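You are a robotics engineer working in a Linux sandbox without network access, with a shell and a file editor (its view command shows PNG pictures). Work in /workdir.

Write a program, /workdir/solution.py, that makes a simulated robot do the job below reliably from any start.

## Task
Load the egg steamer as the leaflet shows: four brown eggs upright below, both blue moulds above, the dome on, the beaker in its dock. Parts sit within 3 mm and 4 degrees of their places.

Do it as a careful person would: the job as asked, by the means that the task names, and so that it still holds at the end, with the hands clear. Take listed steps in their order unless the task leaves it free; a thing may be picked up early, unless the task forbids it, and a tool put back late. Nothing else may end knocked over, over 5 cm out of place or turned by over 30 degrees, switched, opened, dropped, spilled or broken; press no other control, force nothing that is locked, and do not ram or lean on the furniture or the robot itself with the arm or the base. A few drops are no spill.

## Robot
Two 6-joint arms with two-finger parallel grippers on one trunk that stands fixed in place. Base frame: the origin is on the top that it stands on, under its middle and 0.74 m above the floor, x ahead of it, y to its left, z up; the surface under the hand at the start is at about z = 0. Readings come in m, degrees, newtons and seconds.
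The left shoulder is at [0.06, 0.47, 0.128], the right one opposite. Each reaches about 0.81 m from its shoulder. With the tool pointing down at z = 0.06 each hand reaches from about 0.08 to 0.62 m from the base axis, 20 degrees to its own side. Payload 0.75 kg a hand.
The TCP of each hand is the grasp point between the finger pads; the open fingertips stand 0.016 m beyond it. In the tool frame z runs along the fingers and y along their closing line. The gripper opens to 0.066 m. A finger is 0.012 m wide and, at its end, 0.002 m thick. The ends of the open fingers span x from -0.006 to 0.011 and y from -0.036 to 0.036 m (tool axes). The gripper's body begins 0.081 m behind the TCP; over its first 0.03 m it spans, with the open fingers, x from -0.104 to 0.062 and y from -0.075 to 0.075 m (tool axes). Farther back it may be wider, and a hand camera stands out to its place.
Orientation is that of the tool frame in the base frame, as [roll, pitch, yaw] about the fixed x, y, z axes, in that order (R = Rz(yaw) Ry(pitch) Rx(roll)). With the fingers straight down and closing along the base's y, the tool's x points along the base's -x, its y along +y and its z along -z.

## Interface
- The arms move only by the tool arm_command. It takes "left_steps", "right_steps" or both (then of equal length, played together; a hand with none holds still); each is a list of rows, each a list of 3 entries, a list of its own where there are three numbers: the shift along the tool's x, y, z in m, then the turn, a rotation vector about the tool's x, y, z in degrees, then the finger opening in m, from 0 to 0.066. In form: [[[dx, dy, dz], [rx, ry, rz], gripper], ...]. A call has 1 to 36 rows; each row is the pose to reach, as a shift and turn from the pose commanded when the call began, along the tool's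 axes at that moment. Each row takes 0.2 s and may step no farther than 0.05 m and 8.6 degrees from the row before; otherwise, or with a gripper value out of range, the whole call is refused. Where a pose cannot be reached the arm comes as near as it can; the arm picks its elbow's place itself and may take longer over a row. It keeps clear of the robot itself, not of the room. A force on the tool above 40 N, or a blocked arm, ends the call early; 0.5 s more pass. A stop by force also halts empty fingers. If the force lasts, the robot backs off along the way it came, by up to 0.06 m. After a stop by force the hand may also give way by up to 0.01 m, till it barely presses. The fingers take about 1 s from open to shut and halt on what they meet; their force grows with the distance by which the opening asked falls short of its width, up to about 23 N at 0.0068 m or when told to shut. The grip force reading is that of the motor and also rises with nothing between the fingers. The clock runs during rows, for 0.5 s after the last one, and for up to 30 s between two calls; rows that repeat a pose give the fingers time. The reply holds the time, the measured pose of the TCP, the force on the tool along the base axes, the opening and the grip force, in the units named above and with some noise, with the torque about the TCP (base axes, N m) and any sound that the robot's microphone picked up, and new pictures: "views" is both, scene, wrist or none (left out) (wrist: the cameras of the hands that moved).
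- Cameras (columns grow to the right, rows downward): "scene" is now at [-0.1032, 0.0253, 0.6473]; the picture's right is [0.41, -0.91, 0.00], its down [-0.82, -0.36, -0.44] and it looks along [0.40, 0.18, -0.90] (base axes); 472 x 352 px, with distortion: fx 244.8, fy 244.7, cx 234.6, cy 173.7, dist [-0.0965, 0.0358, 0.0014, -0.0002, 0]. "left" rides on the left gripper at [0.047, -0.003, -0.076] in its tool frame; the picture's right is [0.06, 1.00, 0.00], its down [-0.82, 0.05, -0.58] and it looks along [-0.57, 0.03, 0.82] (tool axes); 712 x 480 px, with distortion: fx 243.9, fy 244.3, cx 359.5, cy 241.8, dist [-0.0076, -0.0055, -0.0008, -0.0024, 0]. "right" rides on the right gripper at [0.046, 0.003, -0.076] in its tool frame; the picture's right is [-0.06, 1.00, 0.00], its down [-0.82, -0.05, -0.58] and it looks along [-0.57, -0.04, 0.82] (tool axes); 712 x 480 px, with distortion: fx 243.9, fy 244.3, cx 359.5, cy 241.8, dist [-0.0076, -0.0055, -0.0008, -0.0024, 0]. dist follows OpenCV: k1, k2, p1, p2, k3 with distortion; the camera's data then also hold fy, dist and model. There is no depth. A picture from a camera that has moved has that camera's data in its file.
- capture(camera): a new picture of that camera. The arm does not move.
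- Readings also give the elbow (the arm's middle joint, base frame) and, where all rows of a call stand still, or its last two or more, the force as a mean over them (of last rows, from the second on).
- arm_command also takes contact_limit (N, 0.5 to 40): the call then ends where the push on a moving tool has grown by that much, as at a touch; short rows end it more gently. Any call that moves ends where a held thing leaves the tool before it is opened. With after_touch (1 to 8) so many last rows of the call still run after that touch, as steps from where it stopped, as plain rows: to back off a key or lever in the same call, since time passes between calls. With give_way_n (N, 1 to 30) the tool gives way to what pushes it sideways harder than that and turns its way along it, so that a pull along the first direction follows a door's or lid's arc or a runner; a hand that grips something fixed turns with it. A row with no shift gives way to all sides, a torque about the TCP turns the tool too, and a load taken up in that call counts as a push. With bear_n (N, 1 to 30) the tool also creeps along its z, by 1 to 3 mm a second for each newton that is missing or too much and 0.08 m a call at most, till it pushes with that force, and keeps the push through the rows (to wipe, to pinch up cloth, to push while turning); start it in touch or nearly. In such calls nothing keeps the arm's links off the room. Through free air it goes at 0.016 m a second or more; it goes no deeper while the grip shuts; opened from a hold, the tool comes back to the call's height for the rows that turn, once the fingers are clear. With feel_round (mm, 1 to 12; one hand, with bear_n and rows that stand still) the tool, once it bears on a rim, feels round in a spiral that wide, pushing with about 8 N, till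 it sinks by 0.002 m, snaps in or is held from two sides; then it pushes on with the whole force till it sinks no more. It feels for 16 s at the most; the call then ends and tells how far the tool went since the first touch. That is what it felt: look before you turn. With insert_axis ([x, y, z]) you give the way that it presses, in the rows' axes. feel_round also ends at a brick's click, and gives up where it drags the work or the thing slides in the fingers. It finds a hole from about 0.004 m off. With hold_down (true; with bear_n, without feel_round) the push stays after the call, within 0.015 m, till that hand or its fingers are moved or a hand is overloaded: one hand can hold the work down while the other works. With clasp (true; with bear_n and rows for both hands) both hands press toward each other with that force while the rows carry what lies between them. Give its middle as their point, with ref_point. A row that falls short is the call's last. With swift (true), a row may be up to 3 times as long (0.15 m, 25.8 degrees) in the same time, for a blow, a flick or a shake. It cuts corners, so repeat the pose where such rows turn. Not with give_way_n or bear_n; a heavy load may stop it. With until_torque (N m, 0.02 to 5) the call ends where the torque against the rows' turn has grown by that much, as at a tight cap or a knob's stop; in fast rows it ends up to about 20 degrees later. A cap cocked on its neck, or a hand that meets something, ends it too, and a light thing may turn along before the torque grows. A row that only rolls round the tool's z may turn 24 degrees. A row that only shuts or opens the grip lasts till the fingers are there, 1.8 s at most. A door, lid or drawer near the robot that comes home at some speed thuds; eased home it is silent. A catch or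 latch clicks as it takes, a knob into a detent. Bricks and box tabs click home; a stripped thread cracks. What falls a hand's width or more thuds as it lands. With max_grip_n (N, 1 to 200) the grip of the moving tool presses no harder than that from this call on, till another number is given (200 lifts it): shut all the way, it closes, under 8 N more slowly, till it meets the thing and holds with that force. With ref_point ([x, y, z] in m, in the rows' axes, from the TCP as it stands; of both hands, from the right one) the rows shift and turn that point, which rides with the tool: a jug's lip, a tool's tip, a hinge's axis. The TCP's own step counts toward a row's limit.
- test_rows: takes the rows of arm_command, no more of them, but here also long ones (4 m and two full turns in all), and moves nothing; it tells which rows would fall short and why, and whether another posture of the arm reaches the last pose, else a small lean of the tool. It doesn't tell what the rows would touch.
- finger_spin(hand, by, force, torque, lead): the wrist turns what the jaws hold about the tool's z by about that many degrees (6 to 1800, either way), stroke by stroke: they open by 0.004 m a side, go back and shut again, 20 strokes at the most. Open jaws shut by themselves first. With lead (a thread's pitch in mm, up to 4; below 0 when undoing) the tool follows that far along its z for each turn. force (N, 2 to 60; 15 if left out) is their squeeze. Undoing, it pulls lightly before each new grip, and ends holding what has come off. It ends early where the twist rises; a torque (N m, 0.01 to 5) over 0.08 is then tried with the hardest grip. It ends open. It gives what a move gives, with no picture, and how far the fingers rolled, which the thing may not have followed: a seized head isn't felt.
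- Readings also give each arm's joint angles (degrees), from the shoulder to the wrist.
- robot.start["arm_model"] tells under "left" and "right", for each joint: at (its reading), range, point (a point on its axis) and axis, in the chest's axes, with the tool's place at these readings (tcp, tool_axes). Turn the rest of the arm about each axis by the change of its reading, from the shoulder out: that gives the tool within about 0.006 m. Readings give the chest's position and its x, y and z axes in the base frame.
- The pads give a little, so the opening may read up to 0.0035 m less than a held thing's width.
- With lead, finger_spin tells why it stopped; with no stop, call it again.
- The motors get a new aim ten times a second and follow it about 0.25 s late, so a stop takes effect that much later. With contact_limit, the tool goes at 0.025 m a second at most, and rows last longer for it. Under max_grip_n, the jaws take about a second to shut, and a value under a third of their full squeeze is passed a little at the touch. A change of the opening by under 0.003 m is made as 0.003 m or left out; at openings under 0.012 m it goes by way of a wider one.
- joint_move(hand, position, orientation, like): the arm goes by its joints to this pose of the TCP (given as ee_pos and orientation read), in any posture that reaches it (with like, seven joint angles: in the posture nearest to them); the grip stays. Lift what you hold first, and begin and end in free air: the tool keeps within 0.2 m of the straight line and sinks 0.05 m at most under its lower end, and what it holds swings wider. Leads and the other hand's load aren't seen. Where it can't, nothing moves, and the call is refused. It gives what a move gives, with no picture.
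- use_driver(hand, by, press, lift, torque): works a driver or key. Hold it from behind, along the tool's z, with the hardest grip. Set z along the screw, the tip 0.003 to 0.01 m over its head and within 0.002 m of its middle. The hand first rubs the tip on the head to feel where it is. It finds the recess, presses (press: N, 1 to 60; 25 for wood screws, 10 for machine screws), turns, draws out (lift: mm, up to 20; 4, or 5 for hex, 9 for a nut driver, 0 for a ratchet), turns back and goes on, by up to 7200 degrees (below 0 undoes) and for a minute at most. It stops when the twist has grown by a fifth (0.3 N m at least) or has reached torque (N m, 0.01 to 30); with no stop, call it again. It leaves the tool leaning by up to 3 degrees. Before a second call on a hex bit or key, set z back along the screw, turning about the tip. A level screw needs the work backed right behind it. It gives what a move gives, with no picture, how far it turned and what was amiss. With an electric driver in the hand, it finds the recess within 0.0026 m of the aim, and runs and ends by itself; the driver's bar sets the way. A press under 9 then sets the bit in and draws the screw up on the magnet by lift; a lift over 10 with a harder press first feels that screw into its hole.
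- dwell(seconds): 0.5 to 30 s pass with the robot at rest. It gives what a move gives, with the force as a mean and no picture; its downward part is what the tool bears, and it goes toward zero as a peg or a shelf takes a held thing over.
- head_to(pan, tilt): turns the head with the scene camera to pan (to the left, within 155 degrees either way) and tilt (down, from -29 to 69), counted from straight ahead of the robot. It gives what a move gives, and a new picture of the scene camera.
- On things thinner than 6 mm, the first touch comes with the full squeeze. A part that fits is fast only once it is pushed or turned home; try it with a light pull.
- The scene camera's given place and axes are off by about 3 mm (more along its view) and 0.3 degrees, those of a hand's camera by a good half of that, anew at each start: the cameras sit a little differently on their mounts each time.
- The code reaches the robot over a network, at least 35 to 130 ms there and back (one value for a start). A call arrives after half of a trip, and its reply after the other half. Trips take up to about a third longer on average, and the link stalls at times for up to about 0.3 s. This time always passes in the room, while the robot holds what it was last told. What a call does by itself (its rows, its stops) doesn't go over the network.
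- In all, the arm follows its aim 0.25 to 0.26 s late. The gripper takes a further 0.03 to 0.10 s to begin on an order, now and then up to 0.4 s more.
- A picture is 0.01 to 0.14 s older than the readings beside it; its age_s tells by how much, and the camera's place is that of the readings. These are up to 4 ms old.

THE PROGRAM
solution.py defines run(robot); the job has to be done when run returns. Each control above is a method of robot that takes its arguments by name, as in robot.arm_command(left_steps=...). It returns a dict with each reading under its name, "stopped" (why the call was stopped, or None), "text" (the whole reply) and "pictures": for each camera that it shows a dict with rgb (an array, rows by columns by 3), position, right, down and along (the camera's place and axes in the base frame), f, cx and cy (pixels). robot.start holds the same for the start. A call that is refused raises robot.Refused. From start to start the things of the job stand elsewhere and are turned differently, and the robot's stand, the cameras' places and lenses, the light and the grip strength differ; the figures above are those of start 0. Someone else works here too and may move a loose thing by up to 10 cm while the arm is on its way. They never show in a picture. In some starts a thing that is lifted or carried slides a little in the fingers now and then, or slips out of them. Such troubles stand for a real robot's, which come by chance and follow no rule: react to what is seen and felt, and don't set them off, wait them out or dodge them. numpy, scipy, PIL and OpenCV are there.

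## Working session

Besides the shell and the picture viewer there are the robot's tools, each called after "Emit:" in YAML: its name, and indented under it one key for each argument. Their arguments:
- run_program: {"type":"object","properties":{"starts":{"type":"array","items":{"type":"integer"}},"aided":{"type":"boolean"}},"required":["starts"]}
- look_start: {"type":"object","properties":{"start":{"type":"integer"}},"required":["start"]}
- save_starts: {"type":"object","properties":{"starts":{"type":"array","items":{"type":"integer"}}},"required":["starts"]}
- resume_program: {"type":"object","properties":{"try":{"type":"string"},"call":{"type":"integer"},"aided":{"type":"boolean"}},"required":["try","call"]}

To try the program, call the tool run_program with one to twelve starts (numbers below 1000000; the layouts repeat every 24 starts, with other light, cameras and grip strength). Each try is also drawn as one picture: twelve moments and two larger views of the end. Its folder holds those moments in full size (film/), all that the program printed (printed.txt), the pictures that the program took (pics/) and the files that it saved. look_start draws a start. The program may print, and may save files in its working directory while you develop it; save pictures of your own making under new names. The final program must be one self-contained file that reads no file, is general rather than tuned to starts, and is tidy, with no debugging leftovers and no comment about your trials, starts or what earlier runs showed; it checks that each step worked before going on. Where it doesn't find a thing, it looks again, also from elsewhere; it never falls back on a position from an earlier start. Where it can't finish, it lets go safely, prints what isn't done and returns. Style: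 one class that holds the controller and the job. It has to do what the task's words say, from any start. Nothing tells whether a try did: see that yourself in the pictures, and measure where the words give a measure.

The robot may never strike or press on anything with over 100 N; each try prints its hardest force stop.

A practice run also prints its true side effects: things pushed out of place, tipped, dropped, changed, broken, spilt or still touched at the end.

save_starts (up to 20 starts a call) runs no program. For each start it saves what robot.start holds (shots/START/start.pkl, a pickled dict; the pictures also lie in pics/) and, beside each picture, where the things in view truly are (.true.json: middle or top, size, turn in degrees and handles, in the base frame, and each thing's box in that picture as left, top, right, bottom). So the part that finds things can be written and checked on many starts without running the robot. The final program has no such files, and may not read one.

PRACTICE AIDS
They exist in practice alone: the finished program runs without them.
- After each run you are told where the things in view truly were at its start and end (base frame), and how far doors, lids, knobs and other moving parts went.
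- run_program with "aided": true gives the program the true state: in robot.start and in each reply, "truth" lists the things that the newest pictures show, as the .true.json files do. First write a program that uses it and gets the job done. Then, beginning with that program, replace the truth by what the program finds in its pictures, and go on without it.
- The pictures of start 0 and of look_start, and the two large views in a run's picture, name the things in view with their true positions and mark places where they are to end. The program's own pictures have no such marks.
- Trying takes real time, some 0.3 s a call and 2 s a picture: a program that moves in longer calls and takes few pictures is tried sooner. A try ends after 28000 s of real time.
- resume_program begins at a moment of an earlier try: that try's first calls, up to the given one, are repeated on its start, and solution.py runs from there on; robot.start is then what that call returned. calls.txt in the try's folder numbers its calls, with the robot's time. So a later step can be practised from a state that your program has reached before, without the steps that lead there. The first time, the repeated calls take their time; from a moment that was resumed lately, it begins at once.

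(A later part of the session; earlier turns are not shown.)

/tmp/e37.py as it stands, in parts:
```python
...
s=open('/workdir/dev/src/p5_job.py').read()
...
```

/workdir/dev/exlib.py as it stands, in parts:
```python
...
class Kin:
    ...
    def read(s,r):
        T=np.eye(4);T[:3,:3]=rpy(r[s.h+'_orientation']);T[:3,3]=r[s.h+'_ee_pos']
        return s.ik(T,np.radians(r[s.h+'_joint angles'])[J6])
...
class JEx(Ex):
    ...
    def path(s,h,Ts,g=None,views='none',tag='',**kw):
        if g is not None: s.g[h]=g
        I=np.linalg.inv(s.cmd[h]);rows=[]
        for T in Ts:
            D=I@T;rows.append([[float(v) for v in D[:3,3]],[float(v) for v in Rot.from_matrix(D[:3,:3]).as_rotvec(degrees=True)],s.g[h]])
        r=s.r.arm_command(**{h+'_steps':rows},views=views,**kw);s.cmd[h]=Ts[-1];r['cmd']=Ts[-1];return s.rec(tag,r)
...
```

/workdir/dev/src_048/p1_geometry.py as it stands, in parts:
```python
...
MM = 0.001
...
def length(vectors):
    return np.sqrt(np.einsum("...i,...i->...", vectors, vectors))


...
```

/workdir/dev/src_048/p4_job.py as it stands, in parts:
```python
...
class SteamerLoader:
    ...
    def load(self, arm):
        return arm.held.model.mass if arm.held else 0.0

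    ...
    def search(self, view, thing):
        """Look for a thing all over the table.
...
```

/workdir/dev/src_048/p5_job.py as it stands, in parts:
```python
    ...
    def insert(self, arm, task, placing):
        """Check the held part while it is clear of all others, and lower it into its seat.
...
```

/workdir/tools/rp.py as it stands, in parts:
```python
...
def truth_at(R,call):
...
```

```bash
cd /workdir; sed -n 1,260p dev/src/p5_job.py
```

```text
    # ------------------------------------------------------------------------ choosing

    def grasps(self, kind, pitches):
        """Tool poses in a part's frame from which it can be held, by pitch and by yaw."""
        hold = GRIPS[kind]
        if kind == "pan":
            walls = [frame(about(Z, side * np.pi / 2) @ (0, (PAN[1 - side % 2] * MM - hold.width / 2), hold.point[Z]))
                     @ pointing(side * np.pi / 2 + flip) for side in range(4) for flip in (0, np.pi)]
            return np.array([walls]) @ frame((0, 0, -hold.depth))
        yaws = np.arange(0, 360, 15) * DEG
        return frame(hold.point) @ pointing(yaws, pitches[:, None]) @ frame((0, 0, -hold.depth))

    def host_of(self, task):
        for thing in self.of_kind(task.host):
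            return thing
        raise RuntimeError(f"the {task.host} isn't found")

    def free_seats(self, task, thing):
        """The poses of a step's seats that no other part is in, by their numbers."""
        others = [middle_of(other) for other in self.of_kind(task.kind) if other is not thing and not other.holder]
        return {index: pose for index, pose in enumerate(self.host_of(task).pose @ task.seats)
                if all(length((pose @ thing.model.middle)[:3, 3] - other) > 0.03 for other in others)}

    def goals(self, task, thing, start):
        """Where a part taken from this pose may be let go: over which seat, how far above it and at what slant.

        The far seats are filled first, so that few parts are carried over others.
        """
        slants = task.slants[task.slants < lean(start) - 20 * DEG]
        ends = [(drop, 0.0) for drop in task.drops] + [(min(slant / DEG, 55) * 0.09 * MM, slant) for slant in slants]
        goals = [goal_at(pose, index, *end) for index, pose in self.free_seats(task, thing).items() for end in ends]
        runs = [length((goal.pose - start)[:2, 3]) for goal in goals]
        for goal, run in zip(goals, runs):
            goal.effort += ORDER_EFFORT * (max(runs) - run)
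        return goals

    def best_grasp(self, arm, thing, start, goals):
        """The easiest way for this hand to take a thing from a pose to one of the goals: its effort, grasp and opening.

        Where there is little room the fingers are opened less, and a lying egg may be taken by its ends or askew.
        """
        hold = GRIPS[thing.kind]
        pitches, styles = hold.pitches, [(hold.opening, 0), (hold.narrow, 0)]
        if lean(start) > TOPPLED:
            pitches = np.r_[pitches, TOPPLED_PITCHES]
            styles += [(WIDE_OPEN, roll) for roll in EGG_ROLLS if thing.kind == "egg"]
        turns = spin(np.array([0, np.pi] if thing.model.period else [0]))[:, None, None]

        def putting(goal, pitches, roll):
            """The effort at a goal for each grasp. A round part can be put down at any yaw."""
            tools = goal.pose @ turns @ self.grasps(thing.kind, pitches - np.sign(pitches) * goal.slant) @ spin(roll)
            efforts = self.effort(arm, tools, release_of(thing, goal), [thing]).min(0) + goal.effort
            return efforts if thing.model.period else efforts.min(1, keepdims=True)

        for rank, (opening, roll) in enumerate(styles):
            grasps = self.grasps(thing.kind, pitches) @ spin(roll)
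            picks = start @ grasps
            level = abs(picks[..., Z, Y]) < 0.33
            total = self.effort(arm, picks, opening, [thing]) + np.where(level, rank * NARROW_EFFORT, np.inf)
            useful = np.isfinite(total).any(1)
            if goals and useful.any():
                total[useful] += np.min([putting(goal, pitches[useful], roll) for goal in goals], 0)
            if np.isfinite(total).any():
                break
        best = np.unravel_index(total.argmin(), total.shape)
        return Record(effort=total[best] + (not arm.calibrated), grasp=grasps[best], opening=opening,
                      arm=arm, thing=thing, goals=goals)

    def direct_way(self, task, thing, start):
        return easiest(self.best_grasp(arm, thing, start, self.goals(task, thing, start)) for arm in self.arms)

    def relay_spots(self, task, thing, arm):
        """The few spots within this arm's reach from which a thing is most easily taken on to its seat."""
        spots = [spot for spot in self.bare_spots(thing) if length(spot[:3, 3] - arm.links.shoulder) < REACH + 0.03]
        spots.sort(key=lambda spot: max(length(spot[:3, 3] - other.links.shoulder) for other in self.arms))
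        goals = [goal_at(spot) for spot in spots[:6]]
        for goal in goals:
            goal.effort = self.direct_way(task, thing, goal.pose).effort + RELAY_EFFORT / 2
        return sorted((goal for goal in goals if np.isfinite(goal.effort)), key=lambda goal: goal.effort)

    def relays(self, task, thing, arm):
        """Ways for this hand to bring a thing to a better spot. One that has toppled may be laid there as it is."""
        way = self.best_grasp(arm, thing, thing.pose, [])
        if np.isinf(way.effort):
            return []
        way.effort += LYING_EFFORT if lean(thing.pose) > TOPPLED else np.inf
        spots = self.relay_spots(task, thing, arm)[:3]
        return [way] + [self.best_grasp(arm, thing, thing.pose, [spot]) for spot in spots]

    def choose(self, task):
        """Which part to take next, with which hand and how: straight to its seat, or first to a better spot.

        Parts that sit badly or have toppled come first, while there is the most room for them; then the near ones.
        """
        loose = [thing for thing in self.of_kind(task.kind) if thing.seat is None]
        if not loose:
            raise RuntimeError(f"no {task.kind} is found")
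        for group in filter(None, ([thing for thing in loose if not on_table(thing.pose)], loose)):
            ways = [self.direct_way(task, thing, thing.pose) for thing in group]
            if easiest(ways).effort > RELAY_EFFORT:
                ways += [way for thing in group for arm in self.arms for way in self.relays(task, thing, arm)]
            if np.isfinite(easiest(ways).effort):
                runs = [length((way.thing.pose - self.base.pose)[:2, 3]) for way in ways]
                return ways[np.argmin([way.effort + ORDER_EFFORT * run for way, run in zip(ways, runs)])]
        raise RuntimeError(f"there is no way to bring the {task.kind} to its place")

    def best_placing(self, arm, goal, any_turn=False):
        """The easiest way to bring the held thing to a goal: its effort, and the tool's pose."""
        thing = arm.held
        turns = spin(np.array([0, np.pi]) if thing.model.period and not any_turn else np.arange(0, 360, 7.5) * DEG)
        tools = goal.pose @ turns @ inverse(slanted(thing, goal.slant))
        efforts = self.effort(arm, tools, release_of(thing, goal)) + goal.effort
        return Record(effort=efforts.min(), goal=goal, tool=tools[efforts.argmin()])

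    def vantage(self, arm, thing, near):
        """A pose about the one given from which the hand's camera sees the thing well, if there is one.

        A held part isn't carried farther than it has to be.
        """
        view = self.blank_view(arm)
        steps = (-0.16, -0.1, -0.05, 0, 0.05, 0.1, 0.16)
        shifts = grid(steps, steps, (0.005, 0.03, 0.06, 0.1)[not is_delicate(arm.held):])
        poses = frame(shifts) @ near
        able = self.reachable(arm, poses)
        able[able] = self.clearance(arm, poses[able], arm.opening, cargo=True) > 0.015
        others = [other for other in self.things if other is not thing and not other.lost
                  and (other is arm.held or length(self.place_of(other)[:2, 3] - thing.pose[:2, 3]) < 0.15)]
        best = -np.inf, None
        carry = length((poses[able] - self.tool_pose(arm))[:, :2, 3]) * bool(arm.held)
        costs = 12 * length(shifts[able]) + 8 * (carry + self.fall_risk(arm, poses[able]))
        for cost, pose in sorted(zip(costs, poses[able]), key=lambda entry: entry[0])[:70]:
            places = [pose @ other.pose if other is arm.held else other.pose for other in others]
            blockers = [(inverse(place) @ thing.pose, other.model.blocks) for place, other in zip(places, others)]
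            relative = inverse(pose @ arm.mount) @ thing.pose
            points, ways, _ = visible_edges(view, thing.model, relative, blockers)
            if len(points) >= 30:
                slopes = edge_normals(view, relative, points, ways)[2] * np.repeat([MM, DEG], 3)
                off_centre = 1 - unit(moved(relative, points).mean(0))[Z]
                score = np.linalg.slogdet(slopes.T @ slopes + np.eye(6))[1] - cost - 16 * off_centre - 2 * self.whim()
                best = max(best, (score, pose), key=lambda entry: entry[0])
        return best[1]

    def side_look(self, arm, thing):
        """The tool's pose swung a quarter turn round a thing, to the side where that is easier."""
        pivot = frame(middle_of(thing))
        poses = pivot @ spin(np.array([-90, 90]) * DEG) @ inverse(pivot) @ self.tool_pose(arm)
        costs = abs(joints_for(arm.links, poses)[:, 5]) + 3 * ~self.reachable(arm, poses)
        return raised(poses[costs.argmin()], -0.04)

    def blank_view(self, arm):
        """What a hand's camera would have in sight, for choosing where to look from."""
        view = view_of(self.robot.start["pictures"][arm.name])
        mask_bodies(view, [moved(inverse(arm.mount), points) for points in hand_bodies(arm.opening or arm.gap)[:2]], 12)
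        return view

    # ------------------------------------------------------------------------ taking and putting

    def inspect(self, arm, thing, near):
        """Go where the hand's camera sees a thing well, and measure it; failing such a place, use the scene camera.

        Till an arm's errors are known, its camera can't tell them from a thing that was moved. The scene camera can.
        """
        vantage = self.vantage(arm, thing, near)
        if vantage is not None:
            self.travel(arm, vantage)
        if vantage is None or not arm.calibrated:
            self.confirm(thing, self.measure(self.look(), thing))
        if vantage is not None:
            self.confirm(thing, self.study(arm, thing, strict=True)[0])

    def confirm(self, thing, seen):
        if seen is False:
            thing.misses.append(thing.pose[:3, 3])
            self.lose(thing)
            raise RuntimeError(f"the {thing.kind} isn't where it was")

    def calibrate(self, arm):
        """See a large thing near by from three sides, which tells the errors of the arm's readings."""
        marks, shoulder = self.of_kind("base") + self.of_kind("holder"), arm.links.shoulder
        if marks:
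            mark = min(marks, key=lambda thing: length(thing.pose[:3, 3] - shoulder) - 0.15 * (thing is self.base))
            for yaw, pitch in np.array([(0, 0), (-70, -15), (50, -15)]) * DEG:
                offset = mark.pose[:3, 3] - shoulder
                top = max(other.pose[Z, 3] + other.model.height for other in [mark] + self.riders(mark))
                spot = mark.pose[:3, 3] - unit(offset * [1, 1, 0]) * max(length(offset) - 0.45, 0)
                near = frame(spot) @ pointing(np.arctan2(offset[Y], offset[X]) + yaw, pitch)
                self.inspect(arm, mark, raised(near, max(top, 0.06) + 0.01))
        arm.calibrated = True

    def holds(self, arm, thing):
        width = GRIPS[thing.kind].width
        play, widest = max(1.6 * MM, 0.2 * width), thing.model.height if thing.kind == "egg" else width
        return arm.opening == 0 and width - play < arm.gap < widest + play

    def approach(self, way):
        """Look at a thing from close by, choose the grasp anew, and look again from just above it."""
        arm, thing = way.arm, way.thing
        arm.opening, arm.squeeze = way.opening, FULL_GRIP
        self.inspect(arm, thing, raised(thing.pose @ way.grasp, 0.015))
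        way = self.best_grasp(arm, thing, thing.pose, way.goals)
        if np.isinf(way.effort):
            raise RuntimeError(f"the {thing.kind} can't be taken as planned")
        arm.opening, planned = way.opening, thing.pose @ way.grasp
        self.travel(arm, self.feasible(arm, raised(planned, 0.04)[None])[0])
        self.confirm(thing, self.study(arm, thing, strict=True)[0])
        change = twist_of(inverse(planned) @ thing.pose @ way.grasp)
        if length(change[:3]) > 6 * MM or length(change[3:]) > 8 * DEG:
            raise RuntimeError(f"the {thing.kind} has moved")
        return way.grasp

    def take(self, way):
        arm, thing, hold = way.arm, way.thing, GRIPS[way.thing.kind]
        grasp = self.approach(way)
        for _ in range(3):
            self.settle(arm, thing.pose @ grasp, 1.2 * MM)
            self.measure(self.look(arm), thing)
            if abs((inverse(self.tool_pose(arm)) @ thing.pose @ grasp)[Y, 3]) < (0.6 if hold.tipping else 1.5) * MM:
                break
        self.set_fingers(arm, 0, hold.force)
        if not self.holds(arm, thing):
            raise RuntimeError(f"the fingers shut to {arm.gap:.4f} m on the {thing.kind}")
        pose = inverse(self.tool_pose(arm)) @ thing.pose
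        if on_table(thing.pose):
            tip = hold.tipping * (pose @ grasp)[Y, 3] / hold.point[Z]
            pose = pose @ pose_of(np.r_[0, 0, 0, tip * np.cross(pose[Y, :3], (0, 0, 1))])
        pose[Y, 3] -= (pose @ grasp)[Y, 3]
        arm.held, thing.holder, thing.taken_from = thing, arm, thing.pose
        thing.fresh = False
        sway = hold.sway if on_table(thing.taken_from) else 3.0
        self.assume(thing, pose, in_grip(thing, pose, (1.1, 0.3, 0.7, max(sway, 0.8), sway, 1.5)))
        self.rise(arm, 0.03)
        self.check_hold(arm)

    def check_hold(self, arm, host=None):
        """See how the held thing sits in the fingers. Tells whether its host, if given, seems to be in place."""
        thing, sway = arm.held, 0.4 * GRIPS[arm.held.kind].sway
        self.doubt[thing.slot, thing.slot] += in_grip(thing, thing.pose, (0.3, 0.1, 0.3, sway, sway, sway))
        *there, held = self.study(arm, *filter(None, [host, thing]))
        if held is False or not self.holds(arm, thing):
            thing.doubtful = True
            raise RuntimeError(f"the {thing.kind} isn't in the fingers as it was")
        return there != [False]

    def let_go(self, arm, drop=0.0):
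        thing = arm.held
        self.set_fingers(arm, max(GRIPS[thing.kind].release, arm.gap + 6 * MM, LEAST_OPEN))
        pose = raised(self.place_of(thing), -drop)
        thing.holder = arm.held = None
        settling = spread(2, 2, 1.5, 4) + spread(3, 15, 3, 20) * min(lean(pose), 1) ** 2
        self.assume(thing, pose, about_middle(thing, pose, settling))
        self.rise(arm, 0.045)
        arm.opening = WIDE_OPEN

    def misfit(self, thing, seat):
        """How far a thing is from sitting at this pose: sideways, in height, and in tilt and turn.

        Its height is the least sure in a picture, and it can't well be too low, so that counts for less.
        """
        pose = inverse(seat) @ self.place_of(thing)
        shift = (pose @ thing.model.middle - thing.model.middle)[:3, 3]
```

```bash
cd /workdir; sed -n 260,490p dev/src/p5_job.py
```

```text
        shift = (pose @ thing.model.middle - thing.model.middle)[:3, 3]
        turn = wrapped(heading(pose), thing.model.period) if thing.model.period else 0.0
        return np.array([length(shift[:2]), max(shift[Z], -0.4 * shift[Z]), lean(pose), abs(turn)])

    def limits_of(self, thing):
        """The misfit that is allowed. It grows a little each time that the part had to be taken again."""
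        return GRIPS[thing.kind].limits * (1 + 0.1 * thing.misfits - 0.2 * is_unsure(thing))

    def lead_in(self, arm, entry):
        """Bring the held part to the pose where it enters its seat, if there is room to do that corner first.

        The corner farthest from the shoulder dips in and slides up to the walls. Then the part is levelled and drawn
        off the walls again.
        """
        way = unit(np.sign(moved(inverse(entry), arm.links.shoulder[None])[0]) * [-1, -1, 0])
        pivot = frame(way * arm.held.model.radius)
        stages = [(-SLIDE, 3 * MM, DIP_TILT), (-SLIDE, -DIP, DIP_TILT), (SLIDE, -DIP, DIP_TILT), (SLIDE, -DIP, 0),
                  (-0.4 * SLIDE, -DIP, 0)]
        across = np.cross((0, 0, 1), way)
        twists = [np.r_[shift * way + (0, 0, height), tilt * across] for shift, height, tilt in stages]
        tools = entry @ pivot @ pose_of(twists) @ inverse(arm.held.pose @ pivot)
        roomy = np.isfinite(self.effort(arm, tools, arm.gap, rise=0)).all()
        if roomy:
            self.settle(arm, tools[0], 1.0 * MM, arm.held.pose)
            for leg in (tools[1:-1], tools[-1:]):
                self.follow(arm, leg, 0.002, free=False)
        return roomy

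    def insert(self, arm, task, placing):
        """Check the held part while it is clear of all others, and lower it into its seat.

        If it catches on the rim and leans, it is slid toward its low side; if it rests level there, it is lifted
        and tried a little aside. That ends when it has swung too far in the fingers.
        """
        thing, host, hold, goal = arm.held, self.host_of(task), GRIPS[task.kind], placing.goal

        def seat():
            pose = host.pose @ task.seats[goal.seat]
            turn = heading(inverse(pose) @ placing.tool @ slanted(thing, goal.slant))
            return pose @ spin(turn - wrapped(turn, thing.model.period) if thing.model.period else turn)

        def tool_at(height, aside=(0, 0)):
            return frame((*aside, height)) @ seat() @ inverse(slanted(thing, goal.slant))

        for _ in range(2):
            self.inspect(arm, host, tool_at(task.entry))
            self.travel(arm, self.feasible(arm, tool_at(max(task.entry, task.over) + 0.015)[None])[0])
            if self.check_hold(arm, host):
                break
        if task.over:
            self.settle(arm, tool_at(task.over), 1.0 * MM, thing.pose)
        for aside in ASIDE:
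            snug = thing.model.period and not goal.drop
            if not (snug and self.lead_in(arm, frame((*aside, task.entry)) @ seat())):
                self.settle(arm, tool_at(task.entry + 3 * MM, aside), 1.0 * MM, thing.pose)
            for slides_left in (2, 1, 0):
                short = self.touch_down(arm, tool_at(goal.drop - hold.press, aside))
                self.check_hold(arm, host)
                misfit = self.misfit(thing, raised(seat(), goal.drop and goal.drop - hold.press))
                if goal.slant or short < hold.press + 2.5 * MM and (misfit < self.limits_of(thing))[1:].all():
                    return
                low_side = (self.place_of(thing) - seat())[:2, Z]
                if not slides_left or thing.model.nod or length(low_side) < 1.5 * DEG:
                    break
                self.glide(arm, frame((*SLIDE * unit(low_side), -MM)) @ self.tool_pose(arm), 0.002, free=False)
                self.check_hold(arm, host)
                aside = np.clip((self.place_of(thing) - seat())[:2, 3], -2.5 * MM, 2.5 * MM)
            self.glide(arm, tool_at(task.entry + 0.012))
            self.check_hold(arm, host)
            if lean(inverse(placing.tool) @ tool_at(0)) > MOST_SWING:
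                break
        thing.doubtful = True
        raise RuntimeError(f"the {thing.kind} doesn't go in")

    def put_in(self, arm, task, placing):
        thing = arm.held
        self.insert(arm, task, placing)
        self.let_go(arm, 0.0 if placing.goal.slant else placing.goal.drop)
        if not self.sits_well(arm, task, thing, self.tool_pose(arm) @ frame((0, 0, 0.03))) and not placing.goal.slant:
            thing.misfits += 1
            raise RuntimeError(f"the {thing.kind} doesn't sit well")

    def sits_well(self, arm, task, thing, near):
        """Look whether a part sits in one of its seats, and note that. An egg's lean only shows from two sides."""
        self.inspect(arm, thing, near)
        if thing.model.nod:
            self.inspect(arm, thing, self.side_look(arm, thing))
        for index, pose in self.free_seats(task, thing).items():
            if (self.misfit(thing, pose) < self.limits_of(thing)).all():
                thing.seat, thing.on_base = index, inverse(self.base.pose) @ thing.pose
        return thing.seat is not None

    def set_down(self, arm, spots):
        """Stand the held thing at the first of the spots that will do, or else lay it there on its side."""
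        thing = arm.held
        goals = [goal_at(spot) for spot in spots] + [lying_at(thing, spot) for spot in spots if is_delicate(thing)]
        placings = [self.best_placing(arm, goal, thing.doubtful) for goal in goals]
        placing = min(placings, key=lambda placing: max(placing.effort, RELAY_EFFORT), default=None)
        if placing is None or np.isinf(placing.effort):
            raise RuntimeError(f"there is no room to set the {thing.kind} down")
        self.travel(arm, raised(placing.tool, 0.025))
        spot = placing.tool @ thing.pose
        self.study(arm, thing)
        self.settle(arm, raised(spot @ inverse(thing.pose), 0.02 if thing.doubtful else 0.005), 1.5 * MM)
        self.touch_down(arm, raised(spot @ inverse(thing.pose), -0.02 if thing.doubtful else -GRIPS[thing.kind].press))
        self.let_go(arm)
        self.find_at(thing, spot)

    def spots_near(self, arm):
        """Where the held thing could go: back where it came from, or to a bare spot, the nearest first."""
        thing = arm.held
        spots = sorted(self.bare_spots(thing), key=lambda spot: length(spot[:3, 3] - self.tool_pose(arm)[:3, 3]))
        return [thing.taken_from] * on_table(thing.taken_from) + spots

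    def deliver(self, arm, task):
        """Put the held part in, or else where it can be taken better. On the table, an egg rights itself."""
        thing = arm.held
        placing = easiest(self.best_placing(arm, goal) for goal in self.goals(task, thing, thing.taken_from))
        barred = np.isinf(placing.effort)
        relays = [goal.pose for goal in self.relay_spots(task, thing, arm)] if is_unsure(thing) or barred else []
        efforts = (self.best_placing(arm, goal_at(spot)).effort for spot in relays)
        if thing.doubtful or barred or any(effort < RELAY_EFFORT for effort in efforts):
            self.set_down(arm, relays + self.spots_near(arm))
        else:
            self.put_in(arm, task, placing)

    # ------------------------------------------------------------------------ the job

    def steps_left(self):
        return [task for task in STEPS
                if sum(thing.kind == task.kind and thing.seat is not None for thing in self.things) < len(task.seats)]

    def make_ready(self, arm):
        for other in self.arms:
            if other is not arm:
                self.park(other)
        if not arm.calibrated:
            self.calibrate(arm)

    def work_on(self, task):
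        """Bring one part of a step nearer to its seat.

        After trouble with a part, those that it may have knocked count as loose till they are seen to sit well.
        If it goes over them, it has to be back on the table for that.
        """
        self.look_round(("base", task.kind))
        for thing in self.of_kind(task.kind):
            if thing.doubtful and not thing.holder and (on_table(thing.pose) or not task.over):
                thing.doubtful = False
                for other in self.of_kind(AT_RISK.get(task.kind)):
                    other.seat, other.fresh = None, other.fresh or other.seat is not None
                return
        for thing in self.of_kind(task.kind):
            if thing.fresh and (self.tries > 1 or not on_table(thing.pose)):
                near = raised(frame(middle_of(thing)), thing.model.height / 2) @ pointing(0)
                arm = min(self.arms, key=lambda arm: length(near[:3, 3] - arm.links.shoulder) - 0.1 * arm.calibrated)
                self.make_ready(arm)
                if self.sits_well(arm, task, thing, near):
                    return
        if not any(arm.held for arm in self.arms):
            way = self.choose(task)
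            self.make_ready(way.arm)
            self.take(way)
        self.deliver(next(arm for arm in self.arms if arm.held), task)

    def back_off(self):
        """After a trouble: note what has left the fingers, open empty hands, and lift low hands clear.

        After some troubles in a row, empty hands are parked and all things are sought afresh.
        """
        for arm in self.arms:
            thing = arm.held
            if thing and not self.holds(arm, thing):
                thing.pose, thing.lost = self.place_of(thing), True
                thing.holder = arm.held = None
                thing.doubtful = length((thing.pose - self.base.pose)[:2, 3]) < 0.11 + thing.model.radius
            if not arm.held and arm.opening == 0:
                self.set_fingers(arm, arm.gap + 0.014)
            tool = self.tool_pose(arm)
            if tool[Z, 3] < arm.rest[Z, 3] and self.clearance(arm, tool[None], arm.gap, cargo=True)[0] < 0.02:
                self.rise(arm, 0.045)
        if self.tries % 4 == 3:
            for arm in self.arms:
                if not arm.held:
                    self.attempt(self.park, arm)
            for thing in self.things:
                if not thing.holder:
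                    self.lose(thing)

    def attempt(self, action, *arguments):
        try:
            action(*arguments)
            return True
        except (RuntimeError, ValueError, self.robot.Refused) as trouble:
            print(f"Trouble: {trouble}")
            return False

    def clear_view(self):
        for arm in reversed(self.arms):
            if self.tool_pose(arm)[Z, 3] < arm.rest[Z, 3] - 0.01:
                self.rise(arm, arm.rest[Z, 3] - self.tool_pose(arm)[Z, 3])
            self.park(arm)

    def finish(self, arm):
        if arm.held:
            self.look_round(())
            self.set_down(arm, self.spots_near(arm))
        self.park(arm)

    def run(self):
        self.attempt(self.clear_view)
        seated = rounds = 0
        while self.steps_left() and rounds < ROUNDS and not self.broken:
            rounds += 1
            if not self.attempt(self.work_on, self.steps_left()[0]):
                self.tries += 1
                self.attempt(self.back_off)
            if sum(thing.seat is not None for thing in self.things) > seated:
                seated, rounds, self.tries = seated + 1, 0, 0
        for arm in self.arms * 3:
            if not self.attempt(self.finish, arm):
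                self.attempt(self.back_off)
        if self.broken:
            print("A part fell and broke.")
        left = [task.kind for task in self.steps_left()]
        print(f"Not done: {', '.join(left)}." if left else "The steamer is loaded.")


def run(robot):
    SteamerLoader(robot).run()
```

```bash
cd /workdir; cat /tmp/s53.py; python3 /tmp/s53.py | tail -25; sed -n 280,291p dev/src/p4_job.py
```

```text
import sys; sys.path.insert(0,'/workdir/tools')
from rp import *
import glob,os,re,collections
rows=[]
for d in sorted(glob.glob('/workdir/runs/04[0478]*')+glob.glob('/workdir/runs/03[78]*')):
    tr=open(d+'/trace.txt').read().splitlines();R=load(os.path.basename(d));T=truth_at(R,len(R.LOG)-1);held=None
    for l in tr:
        m=re.search(r'^\[(\d+).*MISFIT egg(\*?) \[(.*?)\].*true \[(.*?)\] tilt (\d+)',l)
        if not m: continue
        v=list(map(float,m[3].split()));c=np.array(list(map(float,m[4].split())))*MM
        if m[2]: held=v[2];continue
        fin=min(T['egg'],key=lambda t:length(np.array(t['centre'])-c))
        rows.append((os.path.basename(d),int(m[1]),held,v[2],int(m[5]),fin['tilt']))
print(len(rows))
edges=[0,.5,1,1.5,2,2.5,3,3.3,4,6,99]
for a,b in zip(edges,edges[1:]):
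    r=[x for x in rows if a<=x[3]<b];print(a,b,len(r),'now',sorted(collections.Counter(x[4] for x in r).items()),'end',sorted(collections.Counter(x[5] for x in r).items()))
for x in rows:
    if max(x[4:])>=3 and x[3]<3.4: print(x)
1 1.5 66 now [(0, 23), (1, 37), (2, 6)] end [(0, 25), (1, 28), (2, 12), (8, 1)]
1.5 2 34 now [(0, 8), (1, 18), (2, 5), (3, 1), (4, 1), (10, 1)] end [(0, 10), (1, 16), (2, 7), (7, 1)]
2 2.5 26 now [(0, 4), (1, 15), (2, 3), (3, 3), (4, 1)] end [(0, 7), (1, 10), (2, 3), (3, 5), (4, 1)]
2.5 3 11 now [(0, 1), (1, 6), (2, 2), (3, 1), (4, 1)] end [(0, 2), (1, 4), (2, 4), (4, 1)]
3 3.3 6 now [(0, 1), (1, 1), (3, 4)] end [(0, 1), (1, 1), (2, 1), (3, 3)]
3.3 4 3 now [(1, 2), (4, 1)] end [(0, 2), (1, 1)]
4 6 7 now [(0, 2), (4, 1), (5, 2), (6, 1), (7, 1)] end [(0, 3), (1, 2), (2, 2)]
6 99 23 now [(16, 1), (21, 2), (22, 1), (25, 1), (31, 1), (36, 2), (39, 1), (40, 2), (42, 1), (43, 1), (44, 1), (45, 3), (46, 2), (47, 2), (48, 1), (71, 1)] end [(0, 7), (1, 10), (2, 5), (3, 1)]
('037_start56', 279, 0.5, 3.1, 3, 3)
('037_start64', 195, 0.1, 3.2, 3, 3)
('037_start64', 263, 0.5, 1.7, 4, 7)
('037_start64', 365, 0.3, 1.7, 3, 2)
('038_start68', 161, 0.1, 2.0, 3, 3)
('038_start70', 327, 0.1, 2.2, 3, 3)
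('040_start75', 114, 0.6, 3.0, 3, 2)
('044_start97', 167, 0.7, 2.9, 4, 4)
('044_start98', 170, 0.1, 1.4, 1, 8)
('047_start104', 86, 0.2, 2.0, 3, 3)
('047_start106', 109, 0.6, 2.2, 2, 3)
('048_start102', 142, 0.1, 2.3, 4, 4)
('048_start112', 187, 0.1, 3.1, 3, 3)
('048_start113', 142, 0.3, 0.9, 3, 3)
('048_start117', 144, 0.5, 2.5, 3, 2)
('048_start118', 140, 0.2, 2.1, 1, 3)
('048_start82', 133, 1.4, 1.7, 10, 1)
        return found + [(inverse(rider.pose) @ thing.pose, rider.model.blocks)
                        for rider in self.riders(thing) if rider.lost]

    def relation(self, view, thing):
        """A thing's pose in the camera's frame, and how it changes with all that the filter keeps."""
        errors = self.errors + NUDGE * np.vstack([np.zeros(len(self.errors)), np.eye(len(self.errors))])
        poses = inverse(self.camera_pose(view, errors)) @ self.place_of(thing, errors)
        slopes = np.zeros((6, len(self.doubt)))
        slopes[:, :len(self.errors)] = twist_of(inverse(poses[0]) @ poses[1:]).T / NUDGE
        slopes[:, thing.slot] = np.eye(6)
        return poses[0], slopes
```

```bash
cd /workdir; cat dev/src/p3_vision.py | sed -n 95,274p
```

```text
def edge_normals(view, pose, points, ways):
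    """Pixels of edge points, their outward normals, and how a twist of the thing moves them along these."""
    pixels = project(view, moved(pose @ NUDGES, points))
    along = unit(project(view, moved(pose, points + NUDGE * ways)) - pixels[0])
    normals = np.c_[-along[:, 1], along[:, 0]]
    return pixels[0], normals, ((pixels[1:] - pixels[0]) * normals).sum(-1).T / NUDGE


def edge_offsets(view, pixels, normals, tints, reach):
    """How far along each normal a fitting edge lies, in pixels, and whether there is one."""
    steps = np.arange(-reach - 1, reach + 1.01, 0.5)
    line = pixels[:, None] + steps[:, None] * normals[:, None]
    along = np.c_[-normals[:, 1], normals[:, 0]][:, None]
    lanes = [cv2.remap(view.smooth, (line + side * along).astype(np.float32), None, cv2.INTER_CUBIC,
                       borderMode=cv2.BORDER_REPLICATE) for side in (-1.5, 0, 1.5)]
    mean = sum(lanes) / 3
    change = mean[:, 2:] - mean[:, :-2]
    strength = length(change)
    slant = length(lanes[2] - lanes[0])[:, 1:-1] / 3
    right_tint = (change * tints[:, None]).sum(-1) >= -0.1 * strength
    fitting = right_tint & (strength > view.faintest) & (slant < 0.45 * strength)
    before, here, after = strength[:, :-2], strength[:, 1:-1], strength[:, 2:]
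    score = ((here >= after) & (here > before) & fitting[:, 1:-1]) * np.sqrt(here) * np.exp(-(steps[2:-2] / reach) ** 2)
    best = np.arange(len(pixels)), score.argmax(1)
    peak = 0.25 * (before[best] - after[best]) / np.minimum(before[best] + after[best] - 2 * here[best], -1e-6)
    return steps[2:-2][best[1]] + np.clip(peak, -0.5, 0.5), score[best] > 0


def fit_edges(view, model, pose, guess, doubt, blockers, reaches=(3, 2, 1.5, 1.5)):
    """Draw a thing's pose in the camera's frame onto the picture's edges, held near the guess by its doubt.

    The picture's evidence comes back as: slopes @ (twist from the fitted pose) = pulls, with unit noise.
    """
    stiffness = np.linalg.inv(doubt)
    for reach in reaches:
        points, ways, tints = visible_edges(view, model, pose, blockers)
        if len(points) < 12:
            return None
        pixels, normals, slopes = edge_normals(view, pose, points, ways)
        offsets, found = edge_offsets(view, pixels, normals, tints, reach)
        astray = twist_of(inverse(guess) @ pose)
        trust = found * min(1, 30 / len(points)) / 0.25 ** 2
        step = np.zeros(6)
        for tolerance in np.array([0.8, 0.5, 0.3, 0.25]) * reach:
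            weights = trust / (1 + ((offsets - slopes @ step) / tolerance) ** 2)
            step = np.linalg.solve(slopes.T * weights @ slopes + stiffness,
                                   slopes.T * weights @ offsets - stiffness @ astray)
        pose = pose @ pose_of(step)
    misses = offsets - slopes @ step
    evidence = np.linalg.qr(np.sqrt(weights)[:, None] * np.c_[slopes, misses], mode="r")[:6]
    astray += step
    return Record(pose=pose, slopes=evidence[:, :6], pulls=evidence[:, 6], count=len(points),
                  match=float(np.mean(found * np.exp(-(misses / 0.7) ** 2))), strain=astray @ stiffness @ astray)


def fit_bias(view, model, pose):
    """Blur and small faults of a shape bias a fit by a share of a pixel, which matters most for its depth."""
    sight = inverse(pose @ model.middle)[:3, 3]
    blur = np.hypot(0.3 * length(sight) / view.focal[0], 0.2 * MM)
    bias = spread(blur / MM, np.hypot(blur / model.radius / DEG, 0.1))
    bias[:3, :3] += np.outer(sight, sight) * (1.6 * blur / model.radius) ** 2
    bias[3:5, 3:5] *= 3
    across = unit(np.cross(sight, (0, 0, 1)))
    bias[3:, 3:] += np.outer(across, across) * model.nod ** 2
    return seen_from(inverse(model.middle), bias)


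def edge_map(view):
    """For each of a few ways that an edge can run, every pixel's distance from the nearest such edge."""
    if view.edge_map is None:
        soft = cv2.GaussianBlur(view.smooth, (0, 0), 0.8)
        slopes = np.stack([cv2.Sobel(soft, -1, 1, 0), cv2.Sobel(soft, -1, 0, 1)])
        strongest = (slopes ** 2).sum(0).argmax(-1)
        dx, dy = np.take_along_axis(slopes, strongest[None, ..., None], -1)[..., 0]
        edges = cv2.Canny((4 * dx).astype(np.int16), (4 * dy).astype(np.int16), 18 * view.faintest, 32 * view.faintest,
                          L2gradient=True) > 0
        rows, columns = np.nonzero(edges & (view.masked == 0))
        ways = np.arctan2(dy[rows, columns], dx[rows, columns])
        view.edge_map = np.empty((EDGE_WAYS, *edges.shape), np.float32)
        for index in range(EDGE_WAYS):
            alike = abs(wrapped(ways - index * np.pi / EDGE_WAYS, np.pi)) < 20 * DEG
            blank = np.ones(edges.shape, np.uint8)
            blank[rows[alike], columns[alike]] = 0
            view.edge_map[index] = cv2.distanceTransform(blank, cv2.DIST_L2, 3)
    return view.edge_map


def likely_poses(view, model, guess, doubt, blockers, count=4):
    """A few poses within the doubt about the guess at which the thing's edges lie near the picture's."""
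    points, ways, _ = visible_edges(view, model, guess, blockers)
    if len(points) < 12:
        return []
    random = np.random.default_rng(0)
    chosen = random.permutation(len(points))[:110]
    points = points[chosen]
    normals = edge_normals(view, guess, points, ways[chosen])[1]
    layers = np.round(np.arctan2(normals[:, 1], normals[:, 0]) / np.pi * EDGE_WAYS).astype(int) % EDGE_WAYS
    root = np.linalg.cholesky(doubt).T

    def rate(draws, tolerance):
        pixels = project(view, moved(guess @ pose_of(draws @ root), points))
        near = 1 / (1 + (edge_map(view)[(layers, *cells(view, pixels))] / tolerance) ** 2)
        return np.where(in_sight(view, pixels), near, 0.3).mean(-1) - 0.003 * (draws ** 2).sum(-1), pixels

    def distinct_best(scores, pixels, number, apart):
        best = []
        while len(best) < number and scores.max() > -1:
            best.append(scores.argmax())
            scores = np.where(length(pixels[:, ::10] - pixels[best[-1], ::10]).mean(-1) < apart, -1, scores)
        return best

    draws = 1.2 * random.standard_normal((2000, 6))
    scores, pixels = rate(draws, 3.0)
    sway = max(length(pixels - pixels.mean(0)).mean(), 2.0)
    draws = draws[distinct_best(scores, pixels, 10, 3.0)]
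    for size, tolerance in zip(np.geomspace(0.5, min(0.2, 1.5 / sway), 5), (3.0, 2.5, 2.0, 1.5, 1.2)):
        trials = draws[:, None] + size * np.vstack([np.zeros(6), random.standard_normal((49, 6))])
        scores = rate(trials.reshape(-1, 6), tolerance)[0].reshape(len(draws), -1)
        draws = trials[np.arange(len(draws)), scores.argmax(1)]
    return list(guess @ pose_of(draws[distinct_best(*rate(draws, 1.2), count, 1.5)] @ root))


def best_fit(view, model, guess, doubt, blockers, wide, hints=()):
    """The best fit from the guess itself, from the hints and, in a wide search, from other likely poses."""
    starts = [guess, *hints] + (likely_poses(view, model, guess, doubt, blockers) if wide else [])
    fits = [fit_edges(view, model, start, guess, doubt, blockers) for start in starts]
    fits = [fit for fit in fits if fit]
    most = max((fit.count for fit in fits), default=0)
    return max(fits, key=lambda fit: fit.match * (fit.count / most) ** 0.3 - 0.003 * fit.strain, default=None)


def colour_maps(view, camera):
    """How well each pixel goes with each named colour. The table's own colour is the measure."""
    if view.colour_maps is None:
        logs = np.log(view.smooth + 8)
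        tones = np.stack([logs[..., 0] - logs[..., 1], logs[..., 2] - logs[..., 1], logs[..., 1]], -1)
        top = grid(np.arange(0.03, 0.52, 0.01), np.arange(-0.3, 0.7, 0.01), [0])
        pixels = project(view, moved(inverse(camera), top))
        table = tones[cells(view, pixels[in_sight(view, pixels)])]
        if len(table) < 20:
            table = tones[::8, ::8].reshape(-1, 3)
        table = table[table[:, 1] - table[:, 0] >= np.median(table[:, 1] - table[:, 0])]
        tones -= np.median(table[table[:, 2] >= np.percentile(table[:, 2], 30)], 0)
        likeness = {}
        for name, (mean, width) in COLOURS.items():
            misses = (tones[..., None, :] - np.float32(mean)) / np.float32(width)
            likeness[name] = 1 / (1 + (misses ** 2).sum(-1).min(-1) / 8) ** 3
        rivalry = {name: sum(likeness[rival] for rival in RIVALS.get(name, ["table"])) for name in likeness}
        view.colour_maps = {name: 1.2 * like / (like + rivalry[name] + 0.2) for name, like in likeness.items()}
    return view.colour_maps


def colour_scores(view, camera, model, poses):
    """How well the colours go with the thing at each of these poses in the base frame; 1 at best."""
    maps = colour_maps(view, camera)
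    total = 0
    for colour, points, weight in model.patches:
        pixels = project(view, moved(inverse(camera) @ poses, points))
        total = total + weight * np.where(in_sight(view, pixels), maps[colour][cells(view, pixels)], 0.2).mean(-1)
    return total / sum(weight for _, _, weight in model.patches if weight > 0)


def colour_candidates(view, camera, model, spots, count):
    """Upright poses at a few of these spots (n x 3) where the colours suggest the thing, each in several turns."""
    colour, points, _ = model.patches[0]
    pixels = project(view, moved(inverse(camera) @ frame(spots), points[::2]))
    promise = (colour_maps(view, camera)[colour][cells(view, pixels)] * in_sight(view, pixels)).mean(-1)
    spots = spots[promise > 0.5 * promise.max()]
    turns = np.arange(0, model.period, 12 * DEG) if model.period else [0.0]
    eighths = np.arange(0, model.period - DEG, np.pi / 4) if model.period else [0.0]
    candidates = []
    if len(spots):
        scores = np.stack([colour_scores(view, camera, model, frame(spots, about(Z, turn))) for turn in turns], -1)
        while len(candidates) < count * len(eighths) and scores.max() > 0.1:
            spot, turn = np.unravel_index(scores.argmax(), scores.shape)
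            candidates += [frame(spots[spot], about(Z, turns[turn] + eighth)) for eighth in eighths]
            scores[length(spots - spots[spot]) < max(0.025, 0.4 * model.radius)] = 0
    return candidates
```

```bash
cd /workdir; cat > /tmp/s55.py <<'E'
import sys; sys.path.insert(0,'/workdir/tools')
from rp import *
import glob,os,re,collections
for d in sorted(glob.glob('/workdir/runs/04[0478]*')+glob.glob('/workdir/runs/03[78]*')):
    R=load(os.path.basename(d))
    tr=open(d+'/trace.txt').read().splitlines()
    seats=[]
    for l in tr:
        m=re.search(r'^\[(\d+).*MISFIT egg \[(.*?)\].*true \[(.*?)\] tilt (\d+)',l)
        if m and float(m[2].split()[2])<3.3:
            c=np.array(list(map(float,m[3].split())))*MM
            if not any(length(c-s[1])<0.01 for s in seats): seats.append((int(m[1]),c))
    for call,c in seats:
        seq=[]
        for k in range(call,len(R.LOG),4):
            T=truth_at(R,k)
            if 'egg' not in T: continue
            e=min(T['egg'],key=lambda t:length(np.array(t['centre'])-c))
            if length(np.array(e['centre'])-c)<0.01 and (not seq or seq[-1][1]!=e['tilt']): seq.append((k,e['tilt']))
        ts=[s[1] for s in seq]
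        if ts and max(ts)-min(ts)>=2: print(os.path.basename(d),call,len(R.LOG),seq)
E
python3 /tmp/s55.py
```

```text
037_start64 263 527 [(263, 4), (327, 6), (347, 7)]
044_start98 170 486 [(170, 1), (182, 8)]
047_start109 84 299 [(84, 0), (160, 2)]
048_start118 140 313 [(140, 1), (180, 2), (276, 3)]
048_start119 197 355 [(197, 2), (241, 1), (293, 0)]
048_start82 133 319 [(133, 10), (169, 1)]
```

```bash
cd /workdir; grep -n "^\[\(1[6-8][0-9]\)" runs/044_start98/trace.txt | cut -c1-170 | head -24; echo; grep -n "^\[\(3[2-4][0-9]\)" runs/037_start64/trace.txt | cut -c1-150 | head -14; cat dev/devlog.py | head -90
```

```text
262:[160 t269]    see l base True n98 m0.72 s0 [ 0.  -0.   0.3  0.   0.1  0. ] 
263:[160 t269]    see l rack True n32 m0.89 s2 [ 0.2 -0.3  0.2  0.3  0.1 -0.1] | true [387. 159.  75.] tilt 0 est-true [-2.6 -0.9  0.4]
264:[160 t269]    see l egg* True n24 m0.71 s2 [-1.1  0.5  0.1  0.7  2.6  0.3] | true [357. 125.  89.] tilt 0 est-true [-2.4 -0.7  0. ]
265:[161 t270]   move l [350.2 125.5  84.3] miss [-0.2  0.4  0.2] [0.1 0.1 0.1] F [0.5, -1.0, 2.0]
266:[162 t272]   move l [350.2 125.5  79. ] miss [ 0.1 -0.1 -0.8] [0.1 0.  0. ] F [0.8, -1.2, 2.3]
267:[163 t273]   move l [350.2 125.5  72.3] miss [-0.1  0.1  1.6] [ 0.  -0.   0.1] F [-2.9, 2.1, 8.0]
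268:[163 t273] TOUCH 1.6
269:[164 t273]    see l base True n67 m0.45 s1 [-0.1 -0.2  0.3 -0.   0.2  0.1] 
270:[164 t273]    see l rack None n12 m0.79 s1 [-0.1 -0.4  0.2  0.   0.   0. ] | true [387. 159.  75.] tilt 0 est-true [-2.6 -0.9  0.4]
271:[164 t273]    see l egg* None n16 m0.83 s1 [ 0.1  0.9  0.1  1.6 -0.4 -0.5] | true [357. 125.  67.] tilt 1 est-true [-3.1 -0.7  0.1]
272:[164 t273] MISFIT egg* [0.2 1.1 0.1 0. ] [-0.1 -0.2  1.1  0.  -0. ] | true [357. 125.  67.] tilt 1 est-true [-3.1 -0.7  0.1]
273:[165 t274]   fingers (0.04933333333333334,) gap 0.049 0.1
274:[166 t276]   move l [349.9 125.3 117.5] miss [-0.9  0.2 -0.5] [-0.1 -0.  -0.2] F [0.1, -0.2, -3.6]
275:[167 t278]   move l [360.8 122.5 149.6] miss [-0.3  0.1 -0.8] [ 0.  -0.   0.1] F [-3.8, 5.8, -2.6]
276:[168 t278]    see l base True n140 m0.91 s0 [-0.1  0.2 -0.3 -0.   0.1 -0. ] 
277:[168 t278]    see l rack True n39 m0.93 s1 [ 0.1  0.1 -0.3 -0.  -0.1 -0.1] | true [387. 159.  75.] tilt 0 est-true [-2.6 -0.9  0.4]
278:[168 t278]    see l egg True n40 m0.95 s0 [ 1.6 -0.6 -0.  -0.2 -1.7 -0.2] | true [357. 125.  67.] tilt 1 est-true [-2.6 -0.8 -1.5]
279:[169 t283]   move l [352.6 118.  139.5] miss [ 0.3 -0.4  0.6] [ 0.1 -0.2 -0.1] F [0.8, 0.1, 2.2]
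280:[170 t283]    see l base True n105 m0.80 s3 [-1.   0.4  0.1 -0.1  0.3  0.3] 
281:[170 t283]    see l rack True n22 m0.98 s1 [ 0.1  0.2 -0.2 -0.1 -0.1  0.1] | true [387. 159.  75.] tilt 0 est-true [-2.6 -0.9  0.4]
282:[170 t283]    see l egg True n40 m0.92 s1 [-0.3  0.1  0.1  0.6 -1.1  0.1] | true [357. 125.  67.] tilt 1 est-true [-3.1 -0.8 -0.6]
283:[170 t283] MISFIT egg [0.3 0.4 1.4 0. ] [-0.1  0.5  0.4  1.1  0.8] | true [357. 125.  67.] tilt 1 est-true [-3.1 -0.8 -0.6]
284:[171 t283]    see S base True n174 m0.60 s9 [ -1.9  11.  -16.8   0.6  -0.6   0.3] 
285:[171 t283]    see S holder True n126 m0.91 s1 [ 2.3  0.2 -4.4 -0.2  0.7  0.1] | true [265. -54.  10.] tilt 0 est-true [-2.2 -2.7 -0.5]

451:[320 t608]    see l rack True n35 m0.65 s1 [-0.1 -0.1 -0.1 -0.1 -0.1  0.2] | true [425. 129.  75.] tilt 0 est-true [-1.8 -0.6 -0.2]
452:[320 t608]    see l egg True n40 m0.93 s1 [ 0.9  0.6 -0.1  1.6 -2.1  0.3] | true [458. 161.  67.] tilt 7 est-true [-1.3 -0.7 -2.5]
453:[321 t610]   move l [456.8 161.3 115.5] miss [-0.4  1.   0.8] [-0.1  0.2 -0. ] F [8.2, -5.6, 0.8]
454:[322 t610]    see l rack True n35 m0.64 s2 [ 0.1  0.2 -0.1  0.  -0.1  0.3] | true [425. 129.  75.] tilt 0 est-true [-1.8 -0.6 -0.2]
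455:[322 t610]    see l egg True n40 m0.92 s1 [ 0.9  0.3 -0.1  1.  -1.6  0.1] | true [458. 161.  67.] tilt 7 est-true [-1.2 -0.7 -2.5]
456:[322 t610] TAKE left egg [456.3 157.5  36.6] joints [-35.8  30.7  74.9  -5.4  71.8 -31.2] lean 6
457:[323 t612]   move l [456.9 161.4  75.5] miss [ 0.8 -0.3  0.1] [ 0.2 -0.1  0. ] F [-0.1, -0.8, 2.0]
458:[324 t612]    see l egg True n40 m0.81 s1 [ 0.6  0.3  0.3  0.3 -1.5 -0.1] | true [458. 161.  67.] tilt 7 est-true [-1.2 -0.7 -2.4]
459:[325 t614]   fingers (0, 13) gap 0.042 13.6
460:[326 t616]   move l [456.4 160.6 104.2] miss [1.5 0.7 1.7] [ 0.  -0.3  0.1] F [1.8, 0.5, 5.2]
461:[326 t616] TROUBLE the left arm was stopped: stopped in row 4 (left hand): the held thing left the tool; the commanded pose is now the measured on
462:[327 t618]   fingers (0.027,) gap 0.0265 0.1
463:[328 t619]   move l [457.7 161.2 151.2] miss [ 0.6 -0.7 -1.7] [-0.   0.2 -0.1] F [0.8, 0.4, -3.5]
464:[329 t619] search S egg True [483.4 162.8  47.3] -166 [0.29, 0.26, 0.24]


# ======================================================================= DEV LOGGING (not in the final program)
import pickle, traceback, time
np.set_printoptions(precision=1, suppress=True, linewidth=200)
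LOG, EVENTS = [], []
TRACE = None
U6 = np.repeat([MM, DEG], 3)


import os
DROP, STOP = {}, None   # HOOKS
SEED = int(os.getcwd().split('start')[-1]) if 'start' in os.getcwd() else 0


class Tap:
    def __init__(s, robot):
        s.robot, s.start, s.t, s.Refused = robot, robot.start, 0, robot.Refused
        s.keep('start', {}, robot.start)

    def keep(s, name, kw, r):
        s.t = r.get('t', s.t)
        LOG.append((name, kw, {**r, 'pictures': {c: {k: v for k, v in p.items() if k != 'rgb'} for c, p in r.get('pictures', {}).items()}}))

    def __getattr__(s, name):
        def call(**kw):
            r = getattr(s.robot, name)(**kw)
            s.keep(name, kw, r)
            return r
        return call


class Dev(SteamerLoader):
    fits = []

    def say(s, *a):
        print(f'[{len(LOG) - 1} t{s.robot.t:.0f}]', *a, file=TRACE, flush=True)

    def truth(s, thing):
        ts = LOG[-1][2].get('truth') or []
        word = {'base': 'steamer base', 'egg': 'brown egg', 'holder': 'egg holder'}.get(thing.kind, thing.kind)
        c = moved(s.place_of(thing), np.array([(0, 0, thing.model.height / 2)]))[0]
        ts = [t for t in ts if word in t['name']]
        if not ts:
            return ''
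        t = min(ts, key=lambda t: length(t['centre'] - c))
        return f"| true {np.array(t['centre']) * 1e3} tilt {t['tilt']} est-true {(c - t['centre']) * 1e3}"

    def fit(s, view, thing, *a, **k):
        f = super().fit(view, thing, *a, **k)
        s.fits.append(f)
        if f:
            f.joints = view.arm and view.joints
        return f

    def absorb(s, view, thing, fit):
        EVENTS.append(dict(ev='fit', call=len(LOG) - 1, arm=view.arm and view.arm.name, joints=view.arm and view.joints, kind=thing.kind, slot=thing.slot.start, held=bool(thing.holder),
                           load=s.load(view.arm) if view.arm else 0, fit=fit, seat=thing.seat, guess=s.relation(view, thing)[0], place=s.place_of(thing), errors=s.errors.copy(),
                           others=[(o.kind, s.place_of(o)) for o in s.things if o is not thing and not o.lost], camera=s.camera_pose(view), gap=view.arm and view.arm.gap))
        super().absorb(view, thing, fit)

    def measure(s, view, thing, *a, **k):
        s.fits = []
        guess = s.relation(view, thing)[0]
        r = super().measure(view, thing, *a, **k)
        fs = [f for f in s.fits if f]
        EVENTS.append(dict(ev='measure', call=len(LOG) - 1, arm=view.arm and view.arm.name, kind=thing.kind, result=r, guess=guess, fits=fs, gap=view.arm and view.arm.gap,
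                           others=[(o.kind, inverse(s.camera_pose(view)) @ s.place_of(o)) for o in s.things if o is not thing and not o.lost]))
        if fs and (view.arm or not r or thing.kind in ('base', 'holder')) or a and a[0] is not None:
            s.say('   see', view.arm.name[0] if view.arm else 'S', thing.kind + '*' * bool(thing.holder), r, *[f'n{f.count} m{f.match:.2f} s{f.strain:.0f}' for f in fs],
                  twist_of(inverse(guess) @ fs[-1].pose) / U6 if fs else '', s.truth(thing) if thing.kind != 'base' else '')
        return r

    def candidates(s, view, thing, *a, **k):
        s.cands = list(super().candidates(view, thing, *a, **k))
        return s.cands

    def search(s, view, thing, *a, **k):
        super().search(view, thing, *a, **k)
        s.say('search', view.arm.name[0] if view.arm else 'S', thing.kind, not thing.lost, thing.pose[:3, 3] * 1e3, round(heading(thing.pose) / DEG), [round(float(x), 2) for x in sorted((x[0] for x in s.cands), reverse=True)[:3]])

    def misfit(s, thing, seat):
        r = super().misfit(thing, seat)
        d = twist_of(inverse(seat) @ s.place_of(thing) @ spin(-heading(inverse(seat) @ s.place_of(thing))))
        if r[0] < 0.03: s.say('MISFIT', thing.kind + '*' * bool(thing.holder), r / [MM, MM, DEG, DEG], d[:5] / U6[:5], s.truth(thing))
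        return r

    def touch_down(s, arm, goal):
        r = super().touch_down(arm, goal)
        s.say('TOUCH', round(r / MM, 1))
```

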